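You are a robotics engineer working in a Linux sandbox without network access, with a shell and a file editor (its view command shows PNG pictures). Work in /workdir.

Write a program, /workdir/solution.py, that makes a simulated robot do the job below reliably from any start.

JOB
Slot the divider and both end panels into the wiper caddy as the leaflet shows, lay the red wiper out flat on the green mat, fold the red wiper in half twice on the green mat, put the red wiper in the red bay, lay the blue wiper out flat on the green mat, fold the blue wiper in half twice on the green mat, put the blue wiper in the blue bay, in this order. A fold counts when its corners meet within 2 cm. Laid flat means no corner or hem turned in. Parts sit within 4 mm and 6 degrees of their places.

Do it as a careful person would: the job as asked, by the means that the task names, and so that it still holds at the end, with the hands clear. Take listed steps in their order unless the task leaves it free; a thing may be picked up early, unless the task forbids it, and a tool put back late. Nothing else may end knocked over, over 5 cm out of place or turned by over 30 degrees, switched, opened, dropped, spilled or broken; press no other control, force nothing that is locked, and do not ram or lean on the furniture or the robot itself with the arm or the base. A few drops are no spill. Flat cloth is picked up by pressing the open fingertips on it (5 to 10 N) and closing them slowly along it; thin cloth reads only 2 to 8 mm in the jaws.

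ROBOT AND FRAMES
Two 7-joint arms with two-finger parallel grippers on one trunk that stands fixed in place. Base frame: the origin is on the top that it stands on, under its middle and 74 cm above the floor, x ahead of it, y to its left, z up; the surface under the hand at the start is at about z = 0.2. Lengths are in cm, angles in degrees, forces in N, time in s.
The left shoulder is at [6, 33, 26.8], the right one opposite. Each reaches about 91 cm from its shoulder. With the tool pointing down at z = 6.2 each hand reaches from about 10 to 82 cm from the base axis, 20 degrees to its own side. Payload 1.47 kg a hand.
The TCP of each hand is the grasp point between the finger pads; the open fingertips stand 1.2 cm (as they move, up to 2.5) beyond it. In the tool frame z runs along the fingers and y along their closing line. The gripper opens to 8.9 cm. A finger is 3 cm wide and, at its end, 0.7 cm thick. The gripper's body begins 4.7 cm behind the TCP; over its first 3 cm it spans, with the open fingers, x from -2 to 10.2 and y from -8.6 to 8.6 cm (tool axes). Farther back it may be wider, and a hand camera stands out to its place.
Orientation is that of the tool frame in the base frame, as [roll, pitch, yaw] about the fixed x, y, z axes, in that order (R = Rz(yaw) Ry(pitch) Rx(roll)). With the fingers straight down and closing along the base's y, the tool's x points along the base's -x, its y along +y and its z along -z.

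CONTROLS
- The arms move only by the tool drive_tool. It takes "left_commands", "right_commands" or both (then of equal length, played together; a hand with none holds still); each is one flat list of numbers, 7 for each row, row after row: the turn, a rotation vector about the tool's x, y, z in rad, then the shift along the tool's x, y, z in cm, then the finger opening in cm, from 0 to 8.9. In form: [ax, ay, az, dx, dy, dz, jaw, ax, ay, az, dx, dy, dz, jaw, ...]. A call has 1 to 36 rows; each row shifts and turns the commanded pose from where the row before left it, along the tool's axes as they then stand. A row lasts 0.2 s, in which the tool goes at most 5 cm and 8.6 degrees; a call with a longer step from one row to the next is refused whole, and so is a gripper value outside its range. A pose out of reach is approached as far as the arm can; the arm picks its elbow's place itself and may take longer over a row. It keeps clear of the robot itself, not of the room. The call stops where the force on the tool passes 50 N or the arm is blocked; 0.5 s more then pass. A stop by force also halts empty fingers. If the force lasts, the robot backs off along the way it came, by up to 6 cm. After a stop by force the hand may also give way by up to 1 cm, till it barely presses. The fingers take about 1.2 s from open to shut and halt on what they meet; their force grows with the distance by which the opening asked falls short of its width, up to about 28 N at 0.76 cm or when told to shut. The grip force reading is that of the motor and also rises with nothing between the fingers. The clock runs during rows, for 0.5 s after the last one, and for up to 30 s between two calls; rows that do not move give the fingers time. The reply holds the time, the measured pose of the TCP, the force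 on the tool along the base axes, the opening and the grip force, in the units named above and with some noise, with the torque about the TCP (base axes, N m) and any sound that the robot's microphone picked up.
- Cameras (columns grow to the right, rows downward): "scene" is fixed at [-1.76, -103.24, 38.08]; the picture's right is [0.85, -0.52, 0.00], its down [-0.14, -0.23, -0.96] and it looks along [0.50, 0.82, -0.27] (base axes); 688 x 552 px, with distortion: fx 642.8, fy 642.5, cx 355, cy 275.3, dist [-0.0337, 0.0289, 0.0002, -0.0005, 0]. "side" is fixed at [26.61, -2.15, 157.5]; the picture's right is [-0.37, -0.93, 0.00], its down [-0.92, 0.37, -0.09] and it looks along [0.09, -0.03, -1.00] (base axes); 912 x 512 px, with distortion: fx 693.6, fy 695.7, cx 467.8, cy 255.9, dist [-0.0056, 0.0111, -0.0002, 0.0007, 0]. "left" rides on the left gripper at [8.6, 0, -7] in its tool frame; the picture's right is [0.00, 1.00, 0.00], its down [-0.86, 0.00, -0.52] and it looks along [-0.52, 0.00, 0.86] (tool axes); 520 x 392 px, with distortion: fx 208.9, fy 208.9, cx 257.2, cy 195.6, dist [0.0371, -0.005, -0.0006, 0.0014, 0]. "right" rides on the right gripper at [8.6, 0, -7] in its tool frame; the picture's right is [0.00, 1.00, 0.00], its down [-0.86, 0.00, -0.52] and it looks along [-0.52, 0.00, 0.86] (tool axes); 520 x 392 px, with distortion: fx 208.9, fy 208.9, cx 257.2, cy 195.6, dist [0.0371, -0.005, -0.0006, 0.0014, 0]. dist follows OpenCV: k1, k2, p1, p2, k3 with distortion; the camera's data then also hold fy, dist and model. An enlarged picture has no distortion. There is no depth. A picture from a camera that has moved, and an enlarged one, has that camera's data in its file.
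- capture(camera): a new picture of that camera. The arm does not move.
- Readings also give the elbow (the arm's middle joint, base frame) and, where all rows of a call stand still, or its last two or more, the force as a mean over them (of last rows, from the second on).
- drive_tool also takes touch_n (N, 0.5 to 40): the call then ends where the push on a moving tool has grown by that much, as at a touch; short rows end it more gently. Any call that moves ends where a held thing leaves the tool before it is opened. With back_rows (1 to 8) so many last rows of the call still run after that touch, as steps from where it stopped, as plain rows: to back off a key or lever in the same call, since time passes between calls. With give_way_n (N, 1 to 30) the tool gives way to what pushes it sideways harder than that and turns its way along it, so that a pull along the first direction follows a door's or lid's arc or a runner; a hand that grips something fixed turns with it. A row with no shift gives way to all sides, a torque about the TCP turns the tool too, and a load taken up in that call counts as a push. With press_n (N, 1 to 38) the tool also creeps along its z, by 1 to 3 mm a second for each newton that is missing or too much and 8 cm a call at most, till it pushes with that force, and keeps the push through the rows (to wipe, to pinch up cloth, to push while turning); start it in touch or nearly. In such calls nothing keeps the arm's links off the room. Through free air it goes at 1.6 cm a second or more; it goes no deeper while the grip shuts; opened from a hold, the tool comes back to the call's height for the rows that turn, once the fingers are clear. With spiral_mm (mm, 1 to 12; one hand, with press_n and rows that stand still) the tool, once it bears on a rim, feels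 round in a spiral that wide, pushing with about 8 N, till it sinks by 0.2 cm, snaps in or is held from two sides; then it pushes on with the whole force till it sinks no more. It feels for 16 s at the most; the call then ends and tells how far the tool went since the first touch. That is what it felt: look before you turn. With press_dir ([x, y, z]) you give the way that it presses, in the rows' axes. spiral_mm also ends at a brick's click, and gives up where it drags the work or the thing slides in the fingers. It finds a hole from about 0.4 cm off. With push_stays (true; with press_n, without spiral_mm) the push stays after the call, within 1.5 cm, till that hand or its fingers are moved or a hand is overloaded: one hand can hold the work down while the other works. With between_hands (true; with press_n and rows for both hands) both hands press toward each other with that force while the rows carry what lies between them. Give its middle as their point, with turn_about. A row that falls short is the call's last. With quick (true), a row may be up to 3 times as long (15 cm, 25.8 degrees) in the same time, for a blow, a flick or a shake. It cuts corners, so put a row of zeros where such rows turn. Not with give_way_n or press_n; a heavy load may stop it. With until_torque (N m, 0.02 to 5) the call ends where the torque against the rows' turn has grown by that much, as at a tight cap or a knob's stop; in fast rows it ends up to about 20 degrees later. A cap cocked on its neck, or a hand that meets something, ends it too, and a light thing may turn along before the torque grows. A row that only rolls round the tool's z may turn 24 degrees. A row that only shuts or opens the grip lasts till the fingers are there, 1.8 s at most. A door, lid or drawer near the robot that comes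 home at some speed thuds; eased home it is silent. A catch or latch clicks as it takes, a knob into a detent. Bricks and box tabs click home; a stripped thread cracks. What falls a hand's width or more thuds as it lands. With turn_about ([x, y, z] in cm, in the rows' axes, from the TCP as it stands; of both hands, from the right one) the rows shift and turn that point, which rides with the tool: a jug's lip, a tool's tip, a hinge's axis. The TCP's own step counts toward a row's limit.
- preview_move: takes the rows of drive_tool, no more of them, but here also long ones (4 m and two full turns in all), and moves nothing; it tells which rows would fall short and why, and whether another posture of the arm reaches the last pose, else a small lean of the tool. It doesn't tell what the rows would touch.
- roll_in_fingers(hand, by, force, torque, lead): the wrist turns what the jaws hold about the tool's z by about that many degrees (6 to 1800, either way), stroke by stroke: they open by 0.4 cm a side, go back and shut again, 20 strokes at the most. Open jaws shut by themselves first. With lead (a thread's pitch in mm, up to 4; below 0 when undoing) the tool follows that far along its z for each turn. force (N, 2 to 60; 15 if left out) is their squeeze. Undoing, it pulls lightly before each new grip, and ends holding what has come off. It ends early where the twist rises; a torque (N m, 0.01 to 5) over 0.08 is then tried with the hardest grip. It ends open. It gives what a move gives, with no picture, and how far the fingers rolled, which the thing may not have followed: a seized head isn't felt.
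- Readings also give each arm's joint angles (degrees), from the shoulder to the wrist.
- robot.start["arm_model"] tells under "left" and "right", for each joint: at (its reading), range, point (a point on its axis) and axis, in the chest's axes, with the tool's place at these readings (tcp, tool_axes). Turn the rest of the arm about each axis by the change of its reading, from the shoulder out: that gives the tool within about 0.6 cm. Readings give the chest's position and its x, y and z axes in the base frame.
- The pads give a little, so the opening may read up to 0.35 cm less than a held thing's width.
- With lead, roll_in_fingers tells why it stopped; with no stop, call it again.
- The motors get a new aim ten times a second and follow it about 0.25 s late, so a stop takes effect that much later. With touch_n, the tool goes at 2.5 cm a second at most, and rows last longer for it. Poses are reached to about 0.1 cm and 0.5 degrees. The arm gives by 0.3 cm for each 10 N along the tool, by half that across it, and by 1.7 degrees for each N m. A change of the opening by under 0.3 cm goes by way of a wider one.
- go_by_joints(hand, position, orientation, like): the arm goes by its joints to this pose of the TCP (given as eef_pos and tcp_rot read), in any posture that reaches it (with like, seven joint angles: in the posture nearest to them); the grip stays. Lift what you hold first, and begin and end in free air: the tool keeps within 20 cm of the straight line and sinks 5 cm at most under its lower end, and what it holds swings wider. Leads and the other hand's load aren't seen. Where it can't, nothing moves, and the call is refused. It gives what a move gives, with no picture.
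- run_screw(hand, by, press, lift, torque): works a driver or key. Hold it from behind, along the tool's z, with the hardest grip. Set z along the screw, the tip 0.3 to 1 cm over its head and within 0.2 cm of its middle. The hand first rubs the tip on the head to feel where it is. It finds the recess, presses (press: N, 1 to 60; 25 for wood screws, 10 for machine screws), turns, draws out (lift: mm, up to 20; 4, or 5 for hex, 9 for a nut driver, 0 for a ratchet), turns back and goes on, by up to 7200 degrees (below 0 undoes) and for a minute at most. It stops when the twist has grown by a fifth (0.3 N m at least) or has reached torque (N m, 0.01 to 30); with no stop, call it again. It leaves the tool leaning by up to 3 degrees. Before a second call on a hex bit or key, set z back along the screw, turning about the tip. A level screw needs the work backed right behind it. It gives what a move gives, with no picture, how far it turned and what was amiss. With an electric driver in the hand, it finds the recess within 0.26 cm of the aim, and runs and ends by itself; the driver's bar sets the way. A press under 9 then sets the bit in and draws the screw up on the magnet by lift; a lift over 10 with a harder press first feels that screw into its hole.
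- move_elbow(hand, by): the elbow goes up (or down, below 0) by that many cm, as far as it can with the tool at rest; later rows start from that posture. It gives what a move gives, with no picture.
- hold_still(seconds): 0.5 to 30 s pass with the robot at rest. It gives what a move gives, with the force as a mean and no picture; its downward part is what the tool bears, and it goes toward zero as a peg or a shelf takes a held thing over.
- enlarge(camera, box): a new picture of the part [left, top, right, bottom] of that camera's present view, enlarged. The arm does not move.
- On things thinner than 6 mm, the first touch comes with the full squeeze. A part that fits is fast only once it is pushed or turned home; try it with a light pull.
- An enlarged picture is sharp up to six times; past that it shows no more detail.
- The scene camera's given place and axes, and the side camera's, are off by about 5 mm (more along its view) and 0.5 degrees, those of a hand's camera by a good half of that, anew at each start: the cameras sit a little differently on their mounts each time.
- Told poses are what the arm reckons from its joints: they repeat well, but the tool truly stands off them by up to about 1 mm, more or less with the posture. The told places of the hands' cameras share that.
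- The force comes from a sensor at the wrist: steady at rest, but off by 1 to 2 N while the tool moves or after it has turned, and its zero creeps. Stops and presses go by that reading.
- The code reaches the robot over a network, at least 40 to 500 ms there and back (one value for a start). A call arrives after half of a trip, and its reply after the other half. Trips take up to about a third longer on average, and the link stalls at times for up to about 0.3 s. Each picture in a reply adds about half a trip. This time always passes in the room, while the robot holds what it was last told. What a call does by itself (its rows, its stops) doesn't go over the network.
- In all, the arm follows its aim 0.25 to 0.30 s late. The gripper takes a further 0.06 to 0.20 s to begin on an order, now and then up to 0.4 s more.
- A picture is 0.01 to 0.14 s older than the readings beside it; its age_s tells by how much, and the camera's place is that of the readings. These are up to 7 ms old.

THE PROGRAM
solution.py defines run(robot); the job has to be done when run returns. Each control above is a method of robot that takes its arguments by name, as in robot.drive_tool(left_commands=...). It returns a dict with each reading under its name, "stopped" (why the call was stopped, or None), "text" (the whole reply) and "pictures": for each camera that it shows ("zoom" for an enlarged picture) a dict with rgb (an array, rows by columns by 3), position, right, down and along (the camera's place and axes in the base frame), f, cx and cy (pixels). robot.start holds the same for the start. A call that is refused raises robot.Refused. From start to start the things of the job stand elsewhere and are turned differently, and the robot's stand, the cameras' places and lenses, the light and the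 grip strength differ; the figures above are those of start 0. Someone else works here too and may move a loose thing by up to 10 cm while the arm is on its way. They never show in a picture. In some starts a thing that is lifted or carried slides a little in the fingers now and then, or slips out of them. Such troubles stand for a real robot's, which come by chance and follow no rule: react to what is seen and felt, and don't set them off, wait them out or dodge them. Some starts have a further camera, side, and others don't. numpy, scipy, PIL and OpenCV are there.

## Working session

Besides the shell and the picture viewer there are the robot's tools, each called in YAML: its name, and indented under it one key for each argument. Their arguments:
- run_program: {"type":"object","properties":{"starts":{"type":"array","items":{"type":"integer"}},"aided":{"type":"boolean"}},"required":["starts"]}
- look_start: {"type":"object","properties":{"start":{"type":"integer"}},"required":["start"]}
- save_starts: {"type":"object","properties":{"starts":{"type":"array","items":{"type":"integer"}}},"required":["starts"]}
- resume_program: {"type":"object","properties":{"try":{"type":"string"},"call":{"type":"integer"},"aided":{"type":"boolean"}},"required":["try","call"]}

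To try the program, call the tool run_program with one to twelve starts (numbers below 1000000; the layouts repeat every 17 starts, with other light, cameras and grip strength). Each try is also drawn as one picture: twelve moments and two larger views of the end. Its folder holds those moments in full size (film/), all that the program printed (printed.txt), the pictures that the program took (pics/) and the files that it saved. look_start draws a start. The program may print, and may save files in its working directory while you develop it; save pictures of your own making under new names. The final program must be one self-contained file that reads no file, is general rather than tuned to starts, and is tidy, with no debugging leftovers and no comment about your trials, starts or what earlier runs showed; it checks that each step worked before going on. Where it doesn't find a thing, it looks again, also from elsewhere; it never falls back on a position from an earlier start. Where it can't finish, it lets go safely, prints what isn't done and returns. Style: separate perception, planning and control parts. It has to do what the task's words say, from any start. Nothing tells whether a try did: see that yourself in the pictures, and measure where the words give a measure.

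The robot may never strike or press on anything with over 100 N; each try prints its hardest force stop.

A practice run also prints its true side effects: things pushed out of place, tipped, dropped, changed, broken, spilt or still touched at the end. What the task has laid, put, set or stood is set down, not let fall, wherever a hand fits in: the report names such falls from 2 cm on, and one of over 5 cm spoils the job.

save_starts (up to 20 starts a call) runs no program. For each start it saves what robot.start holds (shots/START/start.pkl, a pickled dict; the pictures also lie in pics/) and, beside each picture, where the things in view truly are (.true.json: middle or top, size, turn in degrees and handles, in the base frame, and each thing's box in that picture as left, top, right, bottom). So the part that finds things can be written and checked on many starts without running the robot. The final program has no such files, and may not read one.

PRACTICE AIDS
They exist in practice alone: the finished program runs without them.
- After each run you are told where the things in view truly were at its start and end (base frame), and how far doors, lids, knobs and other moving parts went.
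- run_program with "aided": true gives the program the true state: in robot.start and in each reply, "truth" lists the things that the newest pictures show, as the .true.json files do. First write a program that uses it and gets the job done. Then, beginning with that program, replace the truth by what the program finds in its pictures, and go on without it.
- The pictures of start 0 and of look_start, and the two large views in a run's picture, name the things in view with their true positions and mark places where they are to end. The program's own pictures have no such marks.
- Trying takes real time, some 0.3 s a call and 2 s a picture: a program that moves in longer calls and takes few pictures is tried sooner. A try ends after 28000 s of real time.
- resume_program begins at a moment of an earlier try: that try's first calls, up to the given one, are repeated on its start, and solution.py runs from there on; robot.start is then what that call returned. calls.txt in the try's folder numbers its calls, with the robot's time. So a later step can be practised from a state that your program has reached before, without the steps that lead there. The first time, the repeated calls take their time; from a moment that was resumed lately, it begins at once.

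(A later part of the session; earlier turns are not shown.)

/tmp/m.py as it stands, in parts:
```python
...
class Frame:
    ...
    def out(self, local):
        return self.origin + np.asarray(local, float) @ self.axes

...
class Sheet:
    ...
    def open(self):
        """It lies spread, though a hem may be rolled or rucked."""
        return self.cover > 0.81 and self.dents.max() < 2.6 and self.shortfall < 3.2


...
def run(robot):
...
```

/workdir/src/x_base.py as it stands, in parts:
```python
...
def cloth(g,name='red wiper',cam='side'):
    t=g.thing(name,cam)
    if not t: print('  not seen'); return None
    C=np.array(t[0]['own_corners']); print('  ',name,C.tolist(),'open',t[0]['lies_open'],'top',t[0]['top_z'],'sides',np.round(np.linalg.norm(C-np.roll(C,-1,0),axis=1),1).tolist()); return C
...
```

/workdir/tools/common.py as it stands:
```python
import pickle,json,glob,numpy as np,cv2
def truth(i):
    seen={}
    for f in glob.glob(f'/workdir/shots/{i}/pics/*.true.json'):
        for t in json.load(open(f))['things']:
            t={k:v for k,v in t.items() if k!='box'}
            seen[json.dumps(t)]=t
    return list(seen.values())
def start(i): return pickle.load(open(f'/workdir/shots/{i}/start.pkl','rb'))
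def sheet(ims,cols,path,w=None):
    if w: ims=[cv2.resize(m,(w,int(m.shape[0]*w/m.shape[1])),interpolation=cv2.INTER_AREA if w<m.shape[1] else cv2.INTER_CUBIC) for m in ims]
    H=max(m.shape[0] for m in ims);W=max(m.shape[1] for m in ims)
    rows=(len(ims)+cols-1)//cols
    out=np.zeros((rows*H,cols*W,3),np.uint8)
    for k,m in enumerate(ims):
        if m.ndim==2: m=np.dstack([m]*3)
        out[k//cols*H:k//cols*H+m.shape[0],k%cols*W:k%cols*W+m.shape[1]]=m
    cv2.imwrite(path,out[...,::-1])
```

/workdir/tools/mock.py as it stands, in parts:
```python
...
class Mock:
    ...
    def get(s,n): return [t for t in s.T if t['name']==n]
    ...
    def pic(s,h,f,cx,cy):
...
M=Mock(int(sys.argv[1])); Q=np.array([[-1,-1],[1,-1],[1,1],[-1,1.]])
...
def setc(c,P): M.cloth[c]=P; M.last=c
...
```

```bash
cd /workdir && cat src/g_job.py
```

```text
# ---------------------------------------------------------------- the job: survey and assembly

class Job:
    def __init__(self, robot):
        self.rig, self.table = Rig(robot), Table()
        self.loose = []

    def retry(self, step, *arguments, tries=3):
        for attempt in range(tries):
            try:
                return step(*arguments)
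            except Trouble as trouble:
                self.let_go()
                if attempt == tries - 1:
                    raise trouble

    def let_go(self):
        """Set down whatever the hands hold, open them and lift them clear."""
        rig = self.rig
        shut, holding = [hand for hand in HANDS if rig.at[hand][6] == 0], list(filter(rig.holds, HANDS))
        steps = []
        if holding and self.table.mat:
            spot, _ = self.table.spot()
            middle = np.mean([rig.at[hand][:2] for hand in holding], 0)
            if max(rig.at[hand][2] for hand in holding) > 7:
                steps.append(lambda: rig.shift(holding, z=32.0, speed=2.5))
                steps.append(lambda: rig.shift(holding, spot.origin - middle, speed=2.5))
            steps.append(lambda: rig.shift(holding, z=3.4, speed=0.5, touch_n=6.0))
        steps.append(lambda: shut and rig.shift(shut, jaw=3.5, rows=4))
        steps += [lambda hand=hand: rig.at[hand][2] < TRAVEL_HEIGHT and rig.shift([hand], z=TRAVEL_HEIGHT) for hand in HANDS]
        for step in steps:
            with contextlib.suppress(Trouble):
                step()

    def survey(self):
        """Find the caddy, and by its labels the true place of each hand's camera."""
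        rig, table, views = self.rig, self.table, []
        rig.travel({hand: viewpoint(hand, np.array([34.0, 30.0 * SIDE[hand]]), 44, 20 * SIDE[hand])
                    for hand in HANDS}, height=30.0)
        sightings = itertools.chain(
            (rig.view(hand, None) for hand in rig.eyes),
            (rig.look(table, (36.0, y), 44, box=None) for y in (-45.0, -15.0, 15.0, 45.0)))
        table.caddy = next(filter(None, map(find_caddy, sightings)), None)
        if table.caddy is None:
            raise Trouble("the caddy was not found")
        for hand in rig.eyes:
            stations = ((90, 27), (180, 36), (270, 27)) if hand == rig.eyes[0] else ((90, 32),)
            for turn, height in stations:
                try:
                    views.append(rig.look(table, table.caddy.origin, height, [table.caddy.angle + SIDE[hand] * turn], [hand]))
                except Trouble:
                    continue
                if len(views) == 1:
                    table.caddy = find_caddy(views[0]) or table.caddy
        table.caddy, errors = fit_caddy(views, table.caddy, hands=sorted({view.hand for view in views}))
        rig.errors.update(errors)

    def look_over_mat(self, shift=0.0):
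        """Measure the mat and find the panels that stand about."""
        rig, table = self.rig, self.table
        views = [rig.look(table, table.caddy.out([-9.0 + shift, 27.0 + 5 * k]), 40,
                          [table.caddy.angle + turn, table.caddy.angle + turn + 180], box=None)
                 for k, turn in enumerate((270, 0))]
        table.mat = find_mat(views, table.caddy)
        self.loose = find_panels(views, table.beside_caddy)

    def choose_panel(self, kind, slot):
        """A standing panel of a kind; for the far slot the farther one of two."""
        for shift in (0.0, -8.0, 6.0, -14.0, None):
            standing = [p for p in self.loose if p.score > 0.42]
            fitting = [p for p in standing if p.kind == kind]
            if fitting and (shift is None or sum(p.kind == "divider" for p in standing) == (kind == "divider")):
                return max(fitting[:2 if slot > 0 else 1], key=lambda p: p.frame.origin[0])
            if shift is not None:
                with contextlib.suppress(Trouble):
                    self.look_over_mat(shift)
        raise Trouble(f"no standing {kind} was found")

    def inspect(self, hand, panel, yaw):
        """Look down on a panel; gives it as it stands now."""
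        view = self.rig.look(self.table, panel.frame.origin - 2.5 * along(yaw), panel.top + 19.0,
                             [yaw, yaw + 180, yaw + 90, yaw - 90], [hand])
        return measure_panel(view, panel)

    def is_seated(self, kind, slot):
        """Look into the caddy, take up where it stands now, and tell whether the panel sits in its slot."""
        rig, table = self.rig, self.table
        view = rig.look(table, table.caddy.out([0.5 * slot, 0.0]), 33.0, [table.caddy.angle + 90, table.caddy.angle + 270])
        caddy = follow_caddy(view, table.caddy, "red" if slot < 0 else "blue")
        table.caddy, _ = fit_caddy([view], caddy)
        goal = seated(table, kind, slot)
        found = measure_panel(view, goal)
        return (found.score > 0.3 and norm(found.frame.origin - goal.frame.origin) < 0.6
                and abs(wrap(found.frame.angle - goal.frame.angle, 180)) < 3)

    def plan_transfer(self, panel, goal, others, ends):
        """The hand, its hold on the panel, its pose at the pick and its way to the goal."""
        rig = self.rig
        for (hand, take, put, pitch, offset), end in itertools.product(transfers(self.table, panel, goal, others), ends):
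            pick, place = panel_grip(hand, panel, take, pitch, offset), panel_grip(hand, goal, put, pitch, offset)
            way = way_into_slot(place, goal, end) if end else [place]
            if rig.prepare({hand: [pick, *route(hand, pick, way[0], place[2] + CARRY_OVER), *way[1:]]}):
                return hand, (take, pitch, offset), pick, way
        return None

    def pick_up(self, panel, hand, hold, pick, way):
        """Look at the panel once more and take it; gives the pose of the pick."""
        panel = self.inspect(hand, panel, pick[3])
        if panel.score < 0.42:
            raise Trouble(f"the {panel.kind} has been moved")
        pick = panel_grip(hand, panel, *hold)
        self.rig.make_room(hand, [pick, way[0]])
        self.rig.take_panel(hand, pick)
        return pick

    def clear_round(self, panel, others):
        """Stand the nearest of the other panels elsewhere."""
        for other in sorted(others, key=panel.distance):
            rest = [p for p in [panel, *others] if p is not other]
            plan = panel.distance(other) < 10 and self.plan_transfer(other, set_aside(self.table, other, rest), rest, (0,))
            if plan:
                self.pick_up(other, *plan)
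                self.rig.stand_panel(plan[0], plan[3][0])
                return
        raise Trouble(f"the {panel.kind} is out of reach")

    def insert(self, kind, slot, ends):
        rig, panel = self.rig, self.choose_panel(kind, slot)
        others, self.loose = [p for p in self.loose if p is not panel and p.score > 0.42], []
        plan = self.plan_transfer(panel, seated(self.table, kind, slot), others, ends)
        if plan is None:
            self.clear_round(panel, others)
            return
        hand, way, pick = plan[0], plan[3], self.pick_up(panel, *plan)
        if not rig.slot_panel(hand, way):
            rig.stand_panel(hand, pick)
            raise Trouble(f"the {kind} does not go into its slot")
        rig.release_panel(hand)
        self.loose = others

    def fit_panel(self, kind, slot):
        for ends in ((1, -1), (-1, 1)) * 3:
            try:
                self.insert(kind, slot, ends)
            except Trouble:
                self.let_go()
            if self.retry(self.is_seated, kind, slot):
                return
        raise Trouble(f"a {kind} is not in its slot")

    # ------------------------------------------------------------ the job: laying a wiper flat

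    def see_wiper(self, colour):
        """The wiper's outline from above, looked for round the mat if it is not where it was."""
        rig, table = self.rig, self.table
        spot, _ = table.spot()
        beside = [table.mat.frame.out([x, 14.0]) for x in (12.0, 26.0)]
        places = [table.sighted[colour]] if colour in table.sighted else []
        for place in places + beside + [spot.origin, table.mat.frame.out([15.0, 30.0])]:
            outline = None
            for height in (40, 40, 48):
                try:
                    view = rig.look(table, place, height, spot.angle + np.arange(0, 360, 90), box=None)
                except Trouble:
                    break
                outline = find_wiper(view, colour, table.beside_caddy)
                if outline is None:
                    break
                if outline.whole and norm(outline.middle - place) < 8:
                    outline = find_wiper(rig.view(view.hand, view.box_round(outline)), colour, table.beside_caddy) or outline
                    break
                place = outline.middle
            if outline is not None:
                table.sighted[colour] = outline.middle
                return outline
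        raise Trouble(f"the {colour} wiper was not found")

    def workable(self, paths):
        """Whether the hands have room and reach for their paths; if so, they are ready for them."""
        return all(self.table.suits(hand, path) for hand, path in paths.items()) and self.rig.prepare(paths)

    def stroke(self, strokes):
        """Make the strokes together; tells whether the hands reach them."""
        for paths in stroking_ways(self.table, strokes, self.rig.at):
            if self.workable(paths):
                self.rig.stroke(paths)
                return True
        return False

    def hang(self, hold, frame, most, x=0.0, lean=0.0):
        """Let the pinched wiper hang free, and draw it taut between the hands."""
        paths = hold.lifting(frame, x, lean)
        self.rig.move({hand: path[:1] for hand, path in paths.items()}, speed=2.0)
        self.rig.move({hand: path[1:] for hand, path in paths.items()}, speed=2.5, turn=5.0)
        hold.spread = self.rig.tauten(most)

    def lay_from_tip(self, colour, outline, past):
        """Hang the wiper from one tip and lay it out along the mat."""
        rig, table = self.rig, self.table
        for tip in likely_corners(outline, past.trail, past.setbacks):
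            pinch = on_one_layer(tip_pinch(tip), tip, outline.surface, 0.0)
            for hand, grip, way, ahead in kite_ways(table, pinch, rig.at)[:3]:
                if rig.prepare({hand: [grip, *way]}):
                    rig.pinch({hand: grip}, {hand: pinch.outward})
                    table.sighted[colour], past.trail = (way[4][:2] + way[-1][:2]) / 2, None
                    rig.move({hand: way[:4]}, speed=3.5)
                    rig.move({hand: way[4:]}, speed=2.2)
                    rig.release_cloth([hand])
                    past.laid(-ahead, "tip")
                    return
        raise Trouble("no tip of the wiper is in reach")

    def lay_from_pair(self, colour, pinches, is_hem, past):
        """Hang the wiper from two tips and lay it out across the mat; tells whether the hands reach these."""
        rig = self.rig
        for hold, way, spot in spreading_ways(self.table, pinches, is_hem):
            (x, _, lean), spread = way[0], max(0.0, (24.0 if is_hem else 32.0) - hold.gap()) / 2
            grips, lifting, laying = hold.grips(), hold.lifting(spot, x, lean), replace(hold, spread=spread).paths(spot, way)
            if self.workable({hand: [grips[hand], *lifting[hand], *laying[hand]] for hand in HANDS}):
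                rig.pinch(grips, hold.outward(hold.frame))
                self.table.sighted[colour], past.trail = spot.origin, None
                self.hang(hold, spot, spread + 2.0, x, lean)
                rig.move(hold.paths(spot, way[1:]), speed=1.8)
                rig.release_cloth(HANDS)
                past.laid(np.sign(x) * along(spot.angle), "hem" if is_hem else "ends")
                return True
        return False

    def lay_anew(self, colour, outline, past):
        """Lay the wiper from two tips, or else from one. Where that does not open it, take it otherwise than before."""
        if past.hem_lays < (3 if outline.cover < 0.6 else 6):
            deeper = 4.5 * (past.hem_lays in (3, 5))
            for _, first, second, is_hem in tip_pairs(outline, past.trail, past.hung_from)[past.setbacks:past.setbacks + 4]:
                if self.lay_from_pair(colour, pair_pinches(first, second, is_hem, outline.surface, deeper), is_hem, past):
                    return
        self.lay_from_tip(colour, outline, past)

    def slide(self, colour, sheet, past):
        """Draw an open wiper along the mat; tells whether there was a slide to make."""
        for side, shift in slides_for(self.table, sheet, past) if past.slides < 4 + (sheet.fault < 1.35) else ():
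            past.slides += 1
            if self.stroke(slide_strokes(sheet, side, shift)):
                self.table.sighted[colour] = sheet.frame.origin + shift
                return True
            past.slides -= 1
        return False

    def flatten(self, colour):
        """Work on the wiper till it lies flat on the mat; gives it as it lies."""
        past = Progress()
        for _ in range(36):
            try:
                outline = self.see_wiper(colour)
                sheet = read_sheet(outline)
                if lies_flat(self.table, outline, sheet, past.slides):
                    return sheet
                if not self.slide(colour, sheet, past):
                    self.lay_anew(colour, outline, past)
            except Trouble:
                self.let_go()
                past.setbacks += 1
        raise Trouble(f"the {colour} wiper does not come to lie flat")

    # ------------------------------------------------------------ the job: folding and stowing

    def choose_fold(self, options):
        """The first hold and frame with which the hands get through a fold."""
        for hold, frame in options:
            grips, lifting, laying = hold.grips(), hold.lifting(frame, 0.0), hold.paths(frame, FOLD_OUT + ((9.0, 3.4),))
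            if self.workable({hand: [grips[hand], *lifting[hand], *laying[hand]] for hand in HANDS}):
                return hold, frame
        raise Trouble("the hands do not reach the end of the wiper")

    def landed_corners(self, colour, hold, frame, width):
        """The two corners of the hanging wiper's lower end, which lies on the mat near the given frame."""
        rig, corners = self.rig, []
        rig.shift(HANDS)
        for side, hand in zip((1, -1), sorted(HANDS, key=hold.offset, reverse=True)):
            view = rig.view(hand if hand in rig.eyes else OTHER[hand], None)
            outline = find_wiper(view, colour, lambda xy: norm(xy - frame.out([8.0, 0.0])) < 30)
            if outline is None:
                raise Trouble("the wiper is not in sight")
            corners.append(outline.farthest(along(frame.angle + 180 - 45 * side), frame.out([0, side * width / 2]), 8.0))
        if abs(norm(corners[0].point - corners[1].point) - width) > 2.5:
            raise Trouble("the lower end of the wiper did not land straight")
        return corners

    def double_over(self, colour, hold, frame, width, doubling):
        """Hang the wiper from the pinched end, lay the lower half down and bring the upper half back over it.
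        Gives the frame of the ends, with x toward the crease, and where the lower corners lie."""
        rig = self.rig
        self.table.sighted[colour] = frame.out([12.0, 0.0])
        self.hang(hold, frame, 2.0)
        rig.move(hold.paths(frame, FOLD_OUT), speed=1.5)
        corners = self.landed_corners(colour, hold, Frame(frame.out([6.0, 0.0]), frame.angle), width)
        end = edge_frame(*corners)
        rig.move(hold.paths(end, [(doubling.held + x, z) for x, z in doubling.way]), speed=1.5)
        rig.smooth_out(hold.outward(end), doubling.opening, doubling.pull)
        self.table.sighted[colour] = end.out([WIPER / 4, 0.0])
        return end, [corner.point for corner in corners]

    def true_up(self, colour, end, landed, size, good, enough):
        """Check a fold, and stroke its upper layer into place where that is off; gives the outline."""
        for strokes_left in (2, 1, 0):
            outline = self.see_wiper(colour)
            stacks = [read_stack(outline, corner, end) for corner in landed]
            spread, misfit = max(stack.spread for stack in stacks), np.abs(np.ptp(end.into(outline.points), axis=0) - size).max()
            if spread < good and misfit < 1.2 or spread > 3.2 or misfit > 3.5 or not strokes_left:
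                break
            strokes = truing_strokes(outline, stacks, end, -0.2)
            if not self.stroke(strokes) and not any([self.stroke([stroke]) for stroke in strokes if norm(stroke[1]) > 0.4]):
                break
        if spread > enough or misfit > enough + 0.5 or self.table.on_mat(outline) < 0.85:
            raise Trouble("the corners of the fold do not meet")
        return outline

    def fold_once(self, colour, sheet, enough):
        """Gives the outline of the wiper folded once, and the way to its crease."""
        hold, frame = self.choose_fold(first_folds(self.table, sheet))
        self.rig.pinch(hold.grips(), hold.outward(hold.frame))
        end, landed = self.double_over(colour, hold, frame, WIPER, FIRST_FOLD)
        return self.true_up(colour, end, landed, (WIPER / 2, WIPER), 0.7, enough), along(end.angle)

    def fold_again(self, colour, outline, creaseward, enough):
        """Gives the way to the second crease."""
        corners = outline.box(outline.turn())
        hold, frame = self.choose_fold(second_folds(self.table, corners, creaseward))
        self.rig.sweep_up(end_sweeps(hold))
        end, landed = self.double_over(colour, hold, frame, WIPER / 2, SECOND_FOLD)
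        self.true_up(colour, end, landed, (WIPER / 2, WIPER / 2), 1.1, enough)
        return along(end.angle)

    def look_into_bay(self, colour):
        bay = self.table.bay(colour)
        return self.rig.look(self.table, bay.origin, 33.0, [bay.angle + 90, bay.angle + 270])

    def stow(self, colour, creaseward):
        """Take the folded wiper by its crease and lay it into its bay."""
        rig, table = self.rig, self.table
        self.retry(self.find_caddy_again, colour)
        outline = self.see_wiper(colour)
        corners = outline.box(outline.turn())
        crease = max(map(edge_frame, corners, corners[1:] + corners[:1]), key=lambda edge: edge.origin @ creaseward)
        for hand, sweep, way, ahead in stowing_ways(table, colour, crease):
            if rig.prepare({hand: sweep[:1] + way}):
                rig.sweep_up({hand: sweep})
                rig.move({hand: way[:2]}, speed=2.0)
                rig.move({hand: way[2:3]}, speed=2.0, turn=5.0)
                rig.move({hand: way[3:]}, speed=1.2)
                rig.shift([hand], 1.2 * ahead, jaw=3.0, rows=5)
                rig.shift([hand], z=TRAVEL_HEIGHT + 3)
                return
        raise Trouble(f"the {colour} bay is out of reach")

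    def find_caddy_again(self, colour):
        view = self.look_into_bay(colour)
        self.table.caddy, _ = fit_caddy([view], follow_caddy(view, self.table.caddy, colour), [colour])

    def bay_content(self, colour):
        """The outline of the wiper in its bay, or None if the bay shows no more than its label."""
        bay = self.table.bay(colour)
        outline = find_wiper(self.look_into_bay(colour), colour, lambda xy: norm(xy - bay.origin) < 12)
        return outline if outline and not is_label(outline, bay) else None

    def unstow(self, colour):
        """Take the wiper out of its bay and back to the mat."""
        rig = self.rig
        for hand, grip, way in unstowing_ways(self.table, colour):
            if rig.prepare({hand: [grip, *way]}):
                rig.pinch({hand: grip}, {hand: along(grip[3] + 90)})
                rig.move({hand: way}, speed=2.0)
                rig.release_cloth([hand])
                self.table.sighted[colour] = way[-1][:2]
                return
        raise Trouble(f"the {colour} bay is out of reach")

    def put_away(self, colour):
        """Flatten, fold and stow a wiper; what goes wrong on the way is done over from the start."""
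        for enough in (1.3, 1.4, 1.5, 1.6, 1.7, 1.9):
            sheet = self.flatten(colour)
            try:
                creaseward = self.fold_again(colour, *self.fold_once(colour, sheet, enough), enough)
            except Trouble:
                self.let_go()
                continue
            try:
                self.stow(colour, creaseward)
            except Trouble:
                self.let_go()
            outline = self.retry(self.bay_content, colour)
            if outline and lies_folded(outline, self.table.bay(colour), enough):
                return
            if outline:
                self.retry(self.unstow, colour)
        raise Trouble(f"the {colour} wiper does not come to lie folded in its bay")

    def park(self):
        self.let_go()
        with contextlib.suppress(Trouble):
            self.rig.move(self.rig.routes({hand: wound_like(hand, resting(hand), self.rig.at[hand]) for hand in HANDS}))

    def steps(self):
        yield "find the caddy", lambda: self.retry(self.survey)
        for kind, slot in SLOTS:
            yield f"slot in the {kind} at {slot:+.0f} cm", lambda kind=kind, slot=slot: self.fit_panel(kind, slot)
        yield "measure the cleared mat", lambda: self.retry(self.look_over_mat)
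        for colour in BAY_AT:
            yield f"flatten, fold and stow the {colour} wiper", lambda colour=colour: self.put_away(colour)


def run(robot):
    job = Job(robot)
    to_do = list(job.steps())
    try:
        while to_do:
            to_do[0][1]()
            del to_do[0]
    except Trouble as trouble:
        print(f"Stopped: {trouble}. Not done: {'; '.join(name for name, _ in to_do)}.")
    finally:
        job.park()
```

```bash
cd /workdir && cat src/z_dev.py tools/mock.py tools/mockf.sh tools/mk.sh
```

```text
# ---- development harness
import builtins, pickle, time, traceback
np.set_printoptions(precision=2, suppress=True, linewidth=200)
_log = open('log.txt', 'w'); DATA = []; STATE = {}; CALLS = []
def log(*a): builtins.print('%6.1f' % STATE['job'].rig.reply['t'] if 'job' in STATE else '', *a, file=_log, flush=True)
def r1(v): return np.round(np.asarray(v, float), 1).tolist()
def r2(v): return np.round(np.asarray(v, float), 2).tolist()
def true(name):
    T = STATE.get('truth') or []
    return [t for t in (T['things'] if isinstance(T, dict) else T) if t['name'] == name]
def tc(colour):
    t = true(colour + ' wiper')
    return np.array(t[0]['own_corners']) if t else None
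def tcs(colour):
    t = true(colour + ' wiper')
    if not t: return 'unseen'
    C = np.array(t[0]['own_corners']); D = norm(C[:, None] - C)
    return f"TRUE {r1(C)} open {t[0]['lies_open']} top {t[0]['top_z']} sides {r1([D[i, (i + 1) % 4] for i in range(4)])} max {D.max():.1f}"
class Spy:
    def __init__(s, robot): s.r = robot; s.start = robot.start; s.Refused = robot.Refused; s.n = 0
    def __getattr__(s, k):
        def f(**kw):
            try: r = getattr(s.r, k)(**kw)
            except s.Refused as e: log('      REFUSED', k, str(e)[:150]); raise
            if k in ('capture', 'enlarge'):
                STATE['truth'] = r.get('truth'); p = next(iter(r['pictures'].values())); s.n += 1
                rig = STATE['job'].rig
                DATA.append(dict(n=s.n, hand=kw['camera'], tag=STATE.get('tag'), t=rig.reply['t'], at={h: rig.at[h].copy() for h in HANDS}, err=rig.errors.get(kw['camera']), truth=r.get('truth'),
                                 pic={**p, 'rgb': cv2.imencode('.jpg', p['rgb'][..., ::-1], [1, 95, cv2.IMWRITE_JPEG_SAMPLING_FACTOR, cv2.IMWRITE_JPEG_SAMPLING_FACTOR_444])[1]}))
            elif k == 'preview_move':
                if 'fall short' in r['text']: log('      preview:', r['text'][:120].replace('\n', ' '))
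            else:
                if k == 'go_by_joints': log('      joints', kw['hand'][0], r1(r[kw['hand'] + '_joint angles']), f"{r['t'] - STATE['job'].rig.reply['t']:.1f}s")
                if k == 'drive_tool': CALLS.append((STATE.get('tag'), {a: b for a, b in kw.items() if 'commands' not in a}, {a: b for a, b in r.items() if a not in ('pictures', 'truth', 'text')}))
                x = [l for l in r['text'].split('\n') if not l.startswith(('t:', 'left_', 'right_', 'chest', 'left joints', 'right joints', 'truth', 'head pan', 'stops so far')) and 'changed by as much' not in l]
                if x: log('      !', ' | '.join(x)[:220])
            return r
        return f
def traced(cls, name, after=None):
    f = getattr(cls, name)
    def g(self, *a, **k):
        old = STATE.get('tag'); STATE['tag'] = name if cls is Job else old
        if cls is Job and not after: log('>', name, *[x for x in a if isinstance(x, (str, int, float))])
        try: r = f(self, *a, **k)
        except Trouble as e: log('  TROUBLE in', name, e); raise
        finally: STATE['tag'] = old
        if after: log(' ', name, after(self, a, r))
        return r
    setattr(cls, name, g)
def gaps(colour):
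    C = tc(colour)
    if C is None: return 'GAPS ?'
    D = norm(C[:, None] - C); return f"GAPS {r1(sorted(D[np.triu_indices(4, 1)]))}"
def _see(self, a, o):
    s = read_sheet(o); past = STATE.get('past')
    DATA[-1].update(outline=o.points, colour=a[0], trail=past and past.trail, stage=STATE.get('stage'), end=STATE.get('end'))
    return (f"#{DATA[-1]['n']} {DATA[-1]['hand'][0]} cover {s.cover:.3f} fault {s.fault:.1f} dent {r1(s.dents)} ruck {r2(s.rucks)} size {r1(s.size)} mat {self.table.on_mat(o):.2f}\n         {tcs(a[0])}")
def _ins(self, a, p):
    T = true('caddy ' + p.kind)
    if not T: return f'{p.score:.2f}'
    k = min(T, key=lambda t: norm(np.array(t['centre'][:2]) - p.frame.origin))
    return f"#{DATA[-1]['n']} {a[0]} {p.score:.2f} err {r2(Frame(np.array(k['centre'][:2]), k['yaw']).into(p.frame.origin))} {wrap(p.frame.angle - k['yaw'], 180):.1f} yaw {a[2]:.0f}"
traced(Job, 'survey', lambda s, a, r: f"{r2(s.table.caddy.origin)} {s.table.caddy.angle:.2f} {({h: r2(e) for h, e in s.rig.errors.items()})}")
traced(Job, 'look_over_mat', lambda s, a, r: f"{r1(s.table.mat.frame.origin)} {s.table.mat.frame.angle:.1f} room {s.table.spot()[1]:.1f} spot {r1(s.table.spot()[0].origin)} {[(p.kind, r2(p.score), r1(p.frame.origin)) for p in s.loose]}")
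traced(Job, 'see_wiper', _see); traced(Job, 'inspect', _ins)
traced(Job, 'plan_transfer', lambda s, a, r: r and f"{r[0]} {r[1]} pick {r1(r[2][:4])} place {r1(r[3][-1][:4])}")
_mp = measure_panel
def measure_panel(view, panel):
    r = STATE['mp'] = _mp(view, panel); return r
def _seated(s, a, r):
    g = seated(s.table, *a); m = STATE['mp']; T = true('caddy ' + a[0]); C = true('wiper caddy')
    k = min(T, key=lambda t: norm(np.array(t['centre'][:2]) - g.frame.origin)) if T else None
    return f"#{DATA[-1]['n']} {r} score {m.score:.2f} off {r2(m.frame.origin - g.frame.origin)} {m.frame.angle - g.frame.angle:.1f} caddy {r2(s.table.caddy.origin)} {s.table.caddy.angle:.1f} TRUE {C and (C[0]['centre'], C[0]['yaw'])} {k and (k['centre'], k['yaw'], k['tilt'])}"
traced(Job, 'is_seated', _seated)
traced(Rig, 'slot_panel', lambda s, a, r: f"{r} {r2(s.at[a[0]][2] - a[1][-1][2] - 1)}")
def _off(p):
    C = tc(STATE['colour']); return r1(norm(C[:, :2] - p).min()) if C is not None else '?'
traced(Job, 'landed_corners', lambda s, a, r: f"#{DATA[-1]['n']} {r1([c.point for c in r])} off {[_off(c.point) for c in r]}")
traced(Job, 'choose_fold', lambda s, a, r: f"frame {r1(r[1].origin)} {r[1].angle:.0f} {({h: (p.splay, round(winding(h, r[0].grips()[h]))) for h, p in r[0].pinches.items()})}")
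traced(Job, 'stroke', lambda s, a, r: f"{r} {[(r1(p), r1(d)) for p, d in a[0]]}")
traced(Job, 'bay_content', lambda s, a, r: f"RESULT bay #{DATA[-1]['n']} {r and r1(cv2.minAreaRect(np.float32(r.points))[1])} {r and r1(np.abs(s.table.bay(a[0]).into(r.points)).max(0))} {gaps(a[0])} {tcs(a[0])}")
traced(Job, 'find_caddy_again', lambda s, a, r: f"{r2(s.table.caddy.origin)} {s.table.caddy.angle:.1f}")
def before(cls, name, fn):
    f = getattr(cls, name)
    def g(self, *a, **k): fn(self, *a); return f(self, *a, **k)
    setattr(cls, name, g)
before(Job, 'lay_from_pair', lambda s, c, P, hem, past: log(f"  pair {'H' if hem else 'D'} at {r1([p.place for p in P])} off {[_off(p.place) for p in P]} w {[p.width for p in P]} lays {past.hem_lays}"))
before(Job, 'slide', lambda s, c, sheet, past: STATE.update(past=past))
before(Job, 'flatten', lambda s, c: STATE.update(past=None, colour=c, stage=0, end=None))
before(Job, 'true_up', lambda s, c, end, landed, *a: STATE.update(end=(end.origin, end.angle, landed)))
before(Job, 'fold_once', lambda s, *a: STATE.update(stage=1))
before(Job, 'fold_again', lambda s, *a: STATE.update(stage=2))
before(Job, 'stow', lambda s, *a: STATE.update(stage=3))
before(Job, 'hang', lambda s, hold, frame, most, *a: log('   hang turn', round(hold.turn(frame)), r1(a)))
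_rs = read_stack
def read_stack(outline, landed, frame):
    k = _rs(outline, landed, frame); C = tc(STATE['colour']); t = ''
    if C is not None:
        C = C[norm(C[:, :2] - landed) < 7]; C = C[np.argsort(C[:, 2])]; t = r1(np.c_[(C[:, :2] - landed) @ frame.axes.T, C[:, 2]])
    log(f"  stack{STATE['stage']} spread {k.spread:.1f} upper {r1((k.upper - landed) @ frame.axes.T)} outer {r1((k.outer - landed) @ frame.axes.T)} size {r1(np.ptp(frame.into(outline.points), axis=0))} true {t} {gaps(STATE['colour'])}")
    return k
for _n in ('insert', 'clear_round', 'lay_from_tip', 'flatten', 'fold_once', 'fold_again', 'true_up', 'stow', 'unstow', 'let_go'): traced(Job, _n)
traced(Rig, 'empty_handed', lambda s, a, r: ' '.join(f"{h[0]} {'MISS' if h in r else 'ok'} {s.opening(h):.2f};" for h in a[0]))
traced(Rig, 'tauten', lambda s, a, r: f"{r:.1f} gap {norm(s.at['left'][:2] - s.at['right'][:2]):.1f}")
def peek(label, at=None, half=14):
    job = STATE['job']; rig = job.rig; v = View(rig.robot.start['pictures']['scene']); old = STATE.get('tag'); STATE['tag'] = label
    at = np.mean([rig.at[h][:3] for h in HANDS], 0) - [0, 0, 3] if at is None else np.array(at, float)
    u, w = v.project(at); r = half * v.focal[0] / norm(at - v.eye); u = np.clip(u, r, 687 - r); w = np.clip(w, .8 * r, 551 - .8 * r)
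    rig.robot.enlarge(camera='scene', box=[int(u - r), int(w - .8 * r), int(u + r), int(w + .8 * r)]); STATE['tag'] = old
    log('   peek', label, f"#{DATA[-1]['n']}", tcs(STATE['colour']))
def handpeek(label, h):
    old = STATE.get('tag'); STATE['tag'] = label; STATE['job'].rig.view(h, [150, 140, 370, 306]); STATE['tag'] = old
    log('   peek', label, f"#{DATA[-1]['n']}", tcs(STATE['colour']))
STARTS = {1257.18: 0, 1232.08: 1, 1211.96: 2, 1226.53: 3, 1345.01: 4, 1314.85: 5, 1108.65: 6, 1046.91: 7, 1377.31: 8, 929.67: 9, 1156.95: 10, 1314.57: 11, 1606.28: 12, 1325.99: 13, 1399.92: 14, 1312.35: 15, 1419.73: 16, 1679.01: 17, 1322.64: 18, 1720.66: 19, 1134.21: 20, 1384.76: 21, 1345.09: 22, 1609.22: 23, 1734.38: 24, 1341.41: 25, 1318.41: 26, 1402.23: 27, 1306.52: 28, 1126.08: 29, 1153.59: 30, 1371.22: 31, 1175.08: 32, 1373.84: 33}
def start_number(job):
    P = job.rig.robot.start['pictures']; return STARTS.get(round(P['scene']['f'] + P['scene']['position'][0] * 7 + P['left']['f'] * 3, 2), 0)
T0 = time.time()
def late(limit): return time.time() - T0 > limit
_init = Job.__init__
def __init(self, robot): STATE['job'] = self; _init(self, robot)
Job.__init__ = __init
_run = run
def run(robot):
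    t0 = time.time()
    try: _run(Spy(robot))
    except Exception: log(traceback.format_exc())
    log('end; real', round(time.time() - t0))
    pickle.dump(DATA, open('data.pkl', 'wb')); pickle.dump(CALLS, open('calls.pkl', 'wb'))
import sys,os,importlib.util; sys.path.insert(0,'/workdir/tools')
from common import *
from scipy.spatial.transform import Rotation as R
os.makedirs('/tmp/mock',exist_ok=True); os.chdir('/tmp/mock')
spec=importlib.util.spec_from_file_location('sol','/workdir/solution.py'); S=importlib.util.module_from_spec(spec); sys.modules['sol']=S; spec.loader.exec_module(S)
class Mock:
    class Refused(Exception): pass
    def __init__(s,i):
        s.start=start(i); s.T=truth(i); s.t=0; s.p={h:np.array(s.start[h+'_eef_pos']) for h in S.HANDS}; s.R={h:R.from_euler('xyz',s.start[h+'_tcp_rot'],degrees=True) for h in S.HANDS}
        s.j={h:8.9 for h in S.HANDS}; s.stage={'red':0,'blue':0}; s.cad=np.array(s.get('wiper caddy')[0]['centre'][:2]); s.cloth={}; s.held=None
        for c in s.stage: m=np.array(s.get(c+' wiper')[0]['centre'][:2]); s.cloth[c]=m+np.array([[8,-9],[8,-2],[5,5],[-2,9],[-7,2],[-4,-6],[1,-9]])
    def get(s,n): return [t for t in s.T if t['name']==n]
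    def reply(s,stop=None):
        r={'t':s.t,'stopped':stop,'text':'t: ','pictures':{}}
        for h in S.HANDS: r.update({h+'_eef_pos':s.p[h].tolist(),h+'_tcp_rot':s.R[h].as_euler('xyz',degrees=True).tolist(),h+'_opening':max(s.j[h],.22),h+'_force':[0,0,0],h+'_moment':[0,0,0],h+'_grip_force':1,h+'_joint angles':[0,0,0,0,0,0,float(S.wrap(S.SIDE[h]*(S.pose_from(s.p[h],s.R[h],np.zeros(7))[3]-S.azimuth(h,s.p[h]))-180))]})
        return r
    def drive_tool(s,**k):
        for h in S.HANDS:
            if h+'_commands' in k:
                rows=np.reshape(k[h+'_commands'],(-1,7)); assert 1<=len(rows)<=36; q=3 if k.get('quick') else 1
                for r in rows:
                    assert np.linalg.norm(r[3:6])<=5*q and np.degrees(np.linalg.norm(r[:3]))<=8.6*q,r
                    s.p[h]=s.p[h]+s.R[h].apply(r[3:6]); s.R[h]=s.R[h]*R.from_rotvec(r[:3])
                    if s.j[h]>0 and r[6]==0 and s.p[h][2]>4: s.held=min([t for t in s.T if t['name'].startswith('caddy ')],key=lambda t:np.linalg.norm(t['centre'][:2]-s.p[h][:2]))
                    if s.held and s.j[h]==0 and r[6]>0: (s.held.update(centre=[s.p[h][0],s.cad[1],3],yaw=90,foot_top_z=[.6,0]) if abs(s.p[h][1]-s.cad[1])<9 else s.held.update(centre=[s.p[h][0],s.p[h][1],3],yaw=float(S.heading(s.R[h].apply([1,0,0]))))); s.held=None
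                    s.j[h]=r[6]
        s.t+=.2*len(rows)+.6; return s.reply()
    def go_by_joints(s,hand,position,orientation,like):
        s.p[hand]=np.array(position); s.R[hand]=R.from_euler('xyz',orientation,degrees=True); s.t+=4; return s.reply()
    def preview_move(s,**k): return {'text':'every row is in reach'}
    def pic(s,h,f,cx,cy):
        ax=s.R[h].apply([[0,1,0],[-.857,0,-.515],[-.515,0,.857]]); o=s.p[h]+s.R[h].apply([8.6,0,-7]); im=np.full((392,520,3),110,np.uint8)
        def poly(P,z,col):
            P=np.array(P,float); P=P if P.shape[1]==3 else S.lift(P,z); P=np.concatenate([np.linspace(a,b,20) for a,b in zip(P,np.roll(P,-1,0))]); c=(P-o)@ax.T; c[:,2]=np.maximum(c[:,2],1)
            cv2.fillPoly(im,[np.int32(np.clip(c[:,:2]/c[:,2:]*f+[cx,cy],-9000,9000)*16)],col,cv2.LINE_AA,4)
        Q=np.array([[-1,-1],[1,-1],[1,1],[-1,1]]); poly(s.cad+[5.8,22]+Q*[25.8,32.5],.2,(55,90,60)); poly(s.cad+Q*[19.5,9.3],.6,(125,125,125))
        poly(s.cad+[-8.9,0]+Q*[5.5,6.5],.6,(170,60,50)); poly(s.cad+[8.9,0]+Q*[5.5,6.5],.6,(55,90,150))
        L=s.get('wiper caddy leaflet')[0]; F=S.Frame(np.array(L['centre'][:2]),L['yaw']%180-90); poly(S.lift(F.out(Q*[9.6,21]),[.2,20,20,.2]),0,(200,190,170))
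        for t in s.T:
            if t['name'].startswith('caddy '):
                F=S.Frame(np.array(t['centre'][:2]),t['yaw']); z=t['foot_top_z'][0]; H=t['size'][2]; poly(F.out(Q*[7.5,1.4]),z+.25,(190,190,190)); poly(S.lift(F.out(Q*[8.9,0]),[z,z,z+H,z+H]),0,(90,90,90)); poly(F.out(Q*[8.9,.15]),z+H,(230,230,230))
        for c,col in (('red',(170,60,55)),('blue',(55,90,150))): poly(s.cloth[c],.45,col)
        return dict(rgb=im,position=o,right=ax[0],down=ax[1],along=ax[2],f=f,cx=cx,cy=cy)
    def capture(s,camera): return {'pictures':{camera:s.pic(camera,209,257,196)}}
    def enlarge(s,camera,box):
        if camera=='scene': camera='left'
        k=520/(box[2]-box[0]); return {'pictures':{'zoom':s.pic(camera,209*k,(257-box[0])*k,(196-box[1])*k)}}
M=Mock(int(sys.argv[1])); Q=np.array([[-1,-1],[1,-1],[1,1],[-1,1.]])
def hook(name,fn,before=False):
    if not hasattr(S.Job,name): return
    f=getattr(S.Job,name)
    def g(self,*a,**k):
        if before: fn(self,a,None)
        r=f(self,*a,**k)
        if not before: fn(self,a,r)
        return r
    setattr(S.Job,name,g)
def setc(c,P): M.cloth[c]=P; M.last=c
sp=lambda j:j.table.spot()[0]
hook('lay_from_tip',lambda j,a,r:setc(a[0],j.table.mat.frame.out([[15,0],[8.5,-25],[15,-37],[21.5,-25]])))
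def spr(j,a,r):
    if not r: return
    n=M.stage[a[0]]; M.stage[a[0]]+=1
    setc(a[0],sp(j).out([[[-9,0],[9,-18],[9,18]],Q*[12.5,13.75]+[-4,0] if a[0]=='red' else Q*[13.75,12.6]][min(n,1)]))
hook('lay_from_pair',spr)
def sl(j,a,r):
    if r: setc(a[0],j.table.sighted[a[0]]+Q*13.75)
hook('slide',sl)
hook('landed_corners',lambda j,a,r:setc(a[0],a[2].out((Q+[1,0])*[7,a[3]/2])),True)
hook('double_over',lambda j,a,r:setc(a[0],r[0].out((Q+[1,0])*[6.9,a[3]/2]-[float(os.environ.get('OV',0)),0])))
hook('stow',lambda j,a,r:setc(a[0],j.table.bay(a[0]).out(Q*(7 if not os.environ.get('BAD') else 8.8))))
hook('unstow',lambda j,a,r:setc(a[0],sp(j).out(Q*7)))
S.run(M); print(open('log.txt').read())
for s in "$@"; do echo "== $s"; python tools/mock.py $s | sed -n '/VARIANT/,$p' | grep -vE "unseen$|empty_handed|tauten|GAPS \?$" | cut -c1-${W:-150} | sed -E 's/ +/ /g; s/, /,/g' | head -${N:-70}; done
cd /workdir; cat src/[a-h]_*.py src/z_dev.py exp/$1.py > solution.py; cat src/[a-h]_*.py > /tmp/m.py; python -c "
import ast,sys; ast.parse(open('solution.py').read()); sys.path.insert(0,'/tmp'); import m; print('ok')"; date
```

```bash
cd /workdir && python - <<'E'
s=open('tools/mock.py').read()
s=s.replace("def capture(s,camera): return {'pictures':{camera:s.pic(camera,209,257,196)}}","""def tr(s): return [dict(name=c+' wiper',own_corners=np.c_[s.corn.get(c,s.cloth[c][:4] if len(s.cloth[c])>3 else s.cloth[c][[0,1,2,2]]),[.3,.5,.7,.9]].tolist(),lies_open=True,top_z=1) for c in s.cloth]
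    corn={}
    def capture(s,camera): return {'truth':s.tr(),'pictures':{camera:s.pic(camera,209,257,196)}}""")
s=s.replace("return {'pictures':{'zoom':","return {'truth':s.tr(),'pictures':{'zoom':")
s=s.replace("def setc(c,P): M.cloth[c]=P; M.last=c","def setc(c,P): M.cloth[c]=P; M.last=c; M.corn.pop(c,None)")
s=s.replace("S.run(M);","""if hasattr(S,'flip'):
    _f=S.flip
    def flip(job,colour,options,*a):
        end=_f(job,colour,options,*a); st=S.STATE['stage']; w=13.75 if st==1 else 6.9; root=a[0]
        setc(colour,end.out((Q-[1,0])*[6.9,w]+[root,0])); M.corn[colour]=end.out([[root,w],[root,-w],[root+.2,w],[root+.2,-w]] if st==1 else [[root,w]]*4); return end
    S.flip=flip
S.run(M);""")
open('tools/mock.py','w').write(s)
E
sh tools/mk.sh h1; for s in 0 4 11; do echo == $s; python tools/mock.py $s | grep -E "RES|FLIP|TROUBLE|Error|File|clear|margin" | cut -c1-190 | head -24; done
```

```text
ok
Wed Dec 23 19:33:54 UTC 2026
== 0
 261.2 RES trouble no flip in reach
 272.0 FLIP F1 o0.6 r3.8 l0 t2.5 dir 0 {'left': (0, [28.0, 10.6]), 'right': (0, [27.9, -14.2])} leans [[-0.0, 0.0], [0.0, 0.0]]
 287.8 RES F1 o0.6 r3.8 l0 t2.5 down [[27.4, 13.7, 0.3], [-0.1, 13.7, 0.5], [-0.1, -13.8, 0.7], [27.4, -13.8, 0.9]] ['GAPS [27.5', ' 27.5'] top 1
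 291.0 RES F1 o0.6 r3.8 l0 t2.5 free [[27.4, 13.7, 0.3], [-0.1, 13.7, 0.5], [-0.1, -13.8, 0.7], [27.4, -13.8, 0.9]] ['GAPS [27.5', ' 27.5'] top 1
 296.0 RES F1 o0.6 r3.8 l0 t2.5 wiped [[27.4, 13.7, 0.3], [-0.1, 13.7, 0.5], [-0.1, -13.8, 0.7], [27.4, -13.8, 0.9]] ['GAPS [27.5', ' 27.5'] top 1
 302.4 RES F1 final [0.4, 0.4]
 302.4   margin had 0.0
 304.2 RES trouble no flip in reach
 376.4 RES trouble no flip in reach
 533.8 FLIP F1 o-0.5 r3.6 l0 t2.5 dir 0 {'left': (0, [26.2, 10.5]), 'right': (0, [26.2, -14.2])} leans [[-0.0, 0.0], [0.0, 0.0]]
 549.4 RES F1 o-0.5 r3.6 l0 t2.5 down [[27.4, 13.8, 0.3], [-0.1, 13.8, 0.5], [-0.1, -13.7, 0.7], [27.4, -13.7, 0.9]] ['GAPS [27.5', ' 27.5'] top 1
 552.6 RES F1 o-0.5 r3.6 l0 t2.5 free [[27.4, 13.8, 0.3], [-0.1, 13.8, 0.5], [-0.1, -13.7, 0.7], [27.4, -13.7, 0.9]] ['GAPS [27.5', ' 27.5'] top 1
 557.4 RES F1 o-0.5 r3.6 l0 t2.5 wiped [[27.4, 13.8, 0.3], [-0.1, 13.8, 0.5], [-0.1, -13.7, 0.7], [27.4, -13.7, 0.9]] ['GAPS [27.5', ' 27.5'] top 1
 563.8 RES F1 final [0.4, 0.4]
 563.8 RES trouble no flip in reach
 651.8 RES trouble no flip in reach
 658.6 FLIP F1 o0.6 r3.8 l0 t2.5 dir 0 {'left': (0, [26.6, 10.5]), 'right': (0, [26.6, -14.2])} leans [[-0.0, 0.0], [0.0, 0.0]]
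 674.4 RES F1 o0.6 r3.8 l0 t2.5 down [[27.6, 13.7, 0.3], [0.1, 13.7, 0.5], [0.1, -13.8, 0.7], [27.6, -13.8, 0.9]] ['GAPS [27.5', ' 27.5'] top 1
 677.6 RES F1 o0.6 r3.8 l0 t2.5 free [[27.6, 13.7, 0.3], [0.1, 13.7, 0.5], [0.1, -13.8, 0.7], [27.6, -13.8, 0.9]] ['GAPS [27.5', ' 27.5'] top 1
 682.6 RES F1 o0.6 r3.8 l0 t2.5 wiped [[27.6, 13.7, 0.3], [0.1, 13.7, 0.5], [0.1, -13.8, 0.7], [27.6, -13.8, 0.9]] ['GAPS [27.5', ' 27.5'] top 1
 689.0 RES F1 final [0.4, 0.4]
 689.0   margin had -0.0
 699.0 RES trouble no flip in reach
== 4
 263.2 RES trouble no flip in reach
 281.6 RES trouble no flip in reach
 300.0 RES trouble no flip in reach
 467.0 RES trouble no flip in reach
 485.2 RES trouble no flip in reach
 487.0 FLIP F1 o-0.5 r3.6 l0 t2.5 dir 0 {'left': (0, [21.4, 13.0]), 'right': (0, [21.4, -11.8])} leans [[-0.0, 0.0], [0.0, 0.0]]
 502.6 RES F1 o-0.5 r3.6 l0 t2.5 down [[27.6, 13.7, 0.3], [0.1, 13.7, 0.5], [0.1, -13.8, 0.7], [27.6, -13.8, 0.9]] ['GAPS [27.5', ' 27.5'] top 1
 505.8 RES F1 o-0.5 r3.6 l0 t2.5 free [[27.6, 13.7, 0.3], [0.1, 13.7, 0.5], [0.1, -13.8, 0.7], [27.6, -13.8, 0.9]] ['GAPS [27.5', ' 27.5'] top 1
 510.6 RES F1 o-0.5 r3.6 l0 t2.5 wiped [[27.6, 13.7, 0.3], [0.1, 13.7, 0.5], [0.1, -13.8, 0.7], [27.6, -13.8, 0.9]] ['GAPS [27.5', ' 27.5'] top 1
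 517.0 RES F1 final [0.4, 0.4]
 517.0 RES trouble no flip in reach
== 11
 257.8 RES trouble no flip in reach
 274.8 RES trouble no flip in reach
 281.4 FLIP F1 o0.6 r3.0 l0 t2.5 dir 0 {'left': (0, [28.6, 6.0]), 'right': (0, [28.6, -18.7])} leans [[-0.0, 0.0], [0.0, 0.0]]
 297.0 RES F1 o0.6 r3.0 l0 t2.5 down [[27.5, 13.8, 0.3], [-0.0, 13.8, 0.5], [-0.1, -13.7, 0.7], [27.4, -13.7, 0.9]] ['GAPS [27.5', ' 27.5'] top 1
 300.2 RES F1 o0.6 r3.0 l0 t2.5 free [[27.5, 13.8, 0.3], [-0.0, 13.8, 0.5], [-0.1, -13.7, 0.7], [27.4, -13.7, 0.9]] ['GAPS [27.5', ' 27.5'] top 1
 305.0 RES F1 o0.6 r3.0 l0 t2.5 wiped [[27.5, 13.8, 0.3], [-0.0, 13.8, 0.5], [-0.1, -13.7, 0.7], [27.4, -13.7, 0.9]] ['GAPS [27.5', ' 27.5'] top 1
 311.8 RES F1 final [0.4, 0.4]
 311.8 RES trouble no flip in reach
 436.4 FLIP F1 o0.6 r3.8 l0 t0.8 dir 0 {'left': (0, [28.7, 6.0]), 'right': (0, [28.7, -18.8])} leans [[-0.0, 0.0], [0.0, 0.0]]
 452.0 RES F1 o0.6 r3.8 l0 t0.8 down [[27.4, 13.8, 0.3], [-0.1, 13.8, 0.5], [-0.1, -13.7, 0.7], [27.4, -13.7, 0.9]] ['GAPS [27.5', ' 27.5'] top 1
 455.4 RES F1 o0.6 r3.8 l0 t0.8 free [[27.4, 13.8, 0.3], [-0.1, 13.8, 0.5], [-0.1, -13.7, 0.7], [27.4, -13.7, 0.9]] ['GAPS [27.5', ' 27.5'] top 1
 460.4 RES F1 o0.6 r3.8 l0 t0.8 wiped [[27.4, 13.8, 0.3], [-0.1, 13.8, 0.5], [-0.1, -13.7, 0.7], [27.4, -13.7, 0.9]] ['GAPS [27.5', ' 27.5'] top 1
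 467.2 RES F1 final [0.4, 0.4]
 467.2 RES trouble no flip in reach
 544.8 FLIP F1 o-0.5 r2.8 l0 t2.5 dir 0 {'left': (0, [26.6, 5.7]), 'right': (0, [26.7, -19.1])} leans [[-0.0, 0.0], [0.0, 0.0]]
 560.8 RES F1 o-0.5 r2.8 l0 t2.5 down [[27.6, 13.6, 0.3], [0.1, 13.6, 0.5], [0.1, -13.9, 0.7], [27.6, -13.9, 0.9]] ['GAPS [27.5', ' 27.5'] top 1
 564.0 RES F1 o-0.5 r2.8 l0 t2.5 free [[27.6, 13.6, 0.3], [0.1, 13.6, 0.5], [0.1, -13.9, 0.7], [27.6, -13.9, 0.9]] ['GAPS [27.5', ' 27.5'] top 1
 568.8 RES F1 o-0.5 r2.8 l0 t2.5 wiped [[27.6, 13.6, 0.3], [0.1, 13.6, 0.5], [0.1, -13.9, 0.7], [27.6, -13.9, 0.9]] ['GAPS [27.5', ' 27.5'] top 1
 575.6 RES F1 final [0.4, 0.4]
 575.6 RES trouble no flip in reach
 664.2 RES trouble no flip in reach
```

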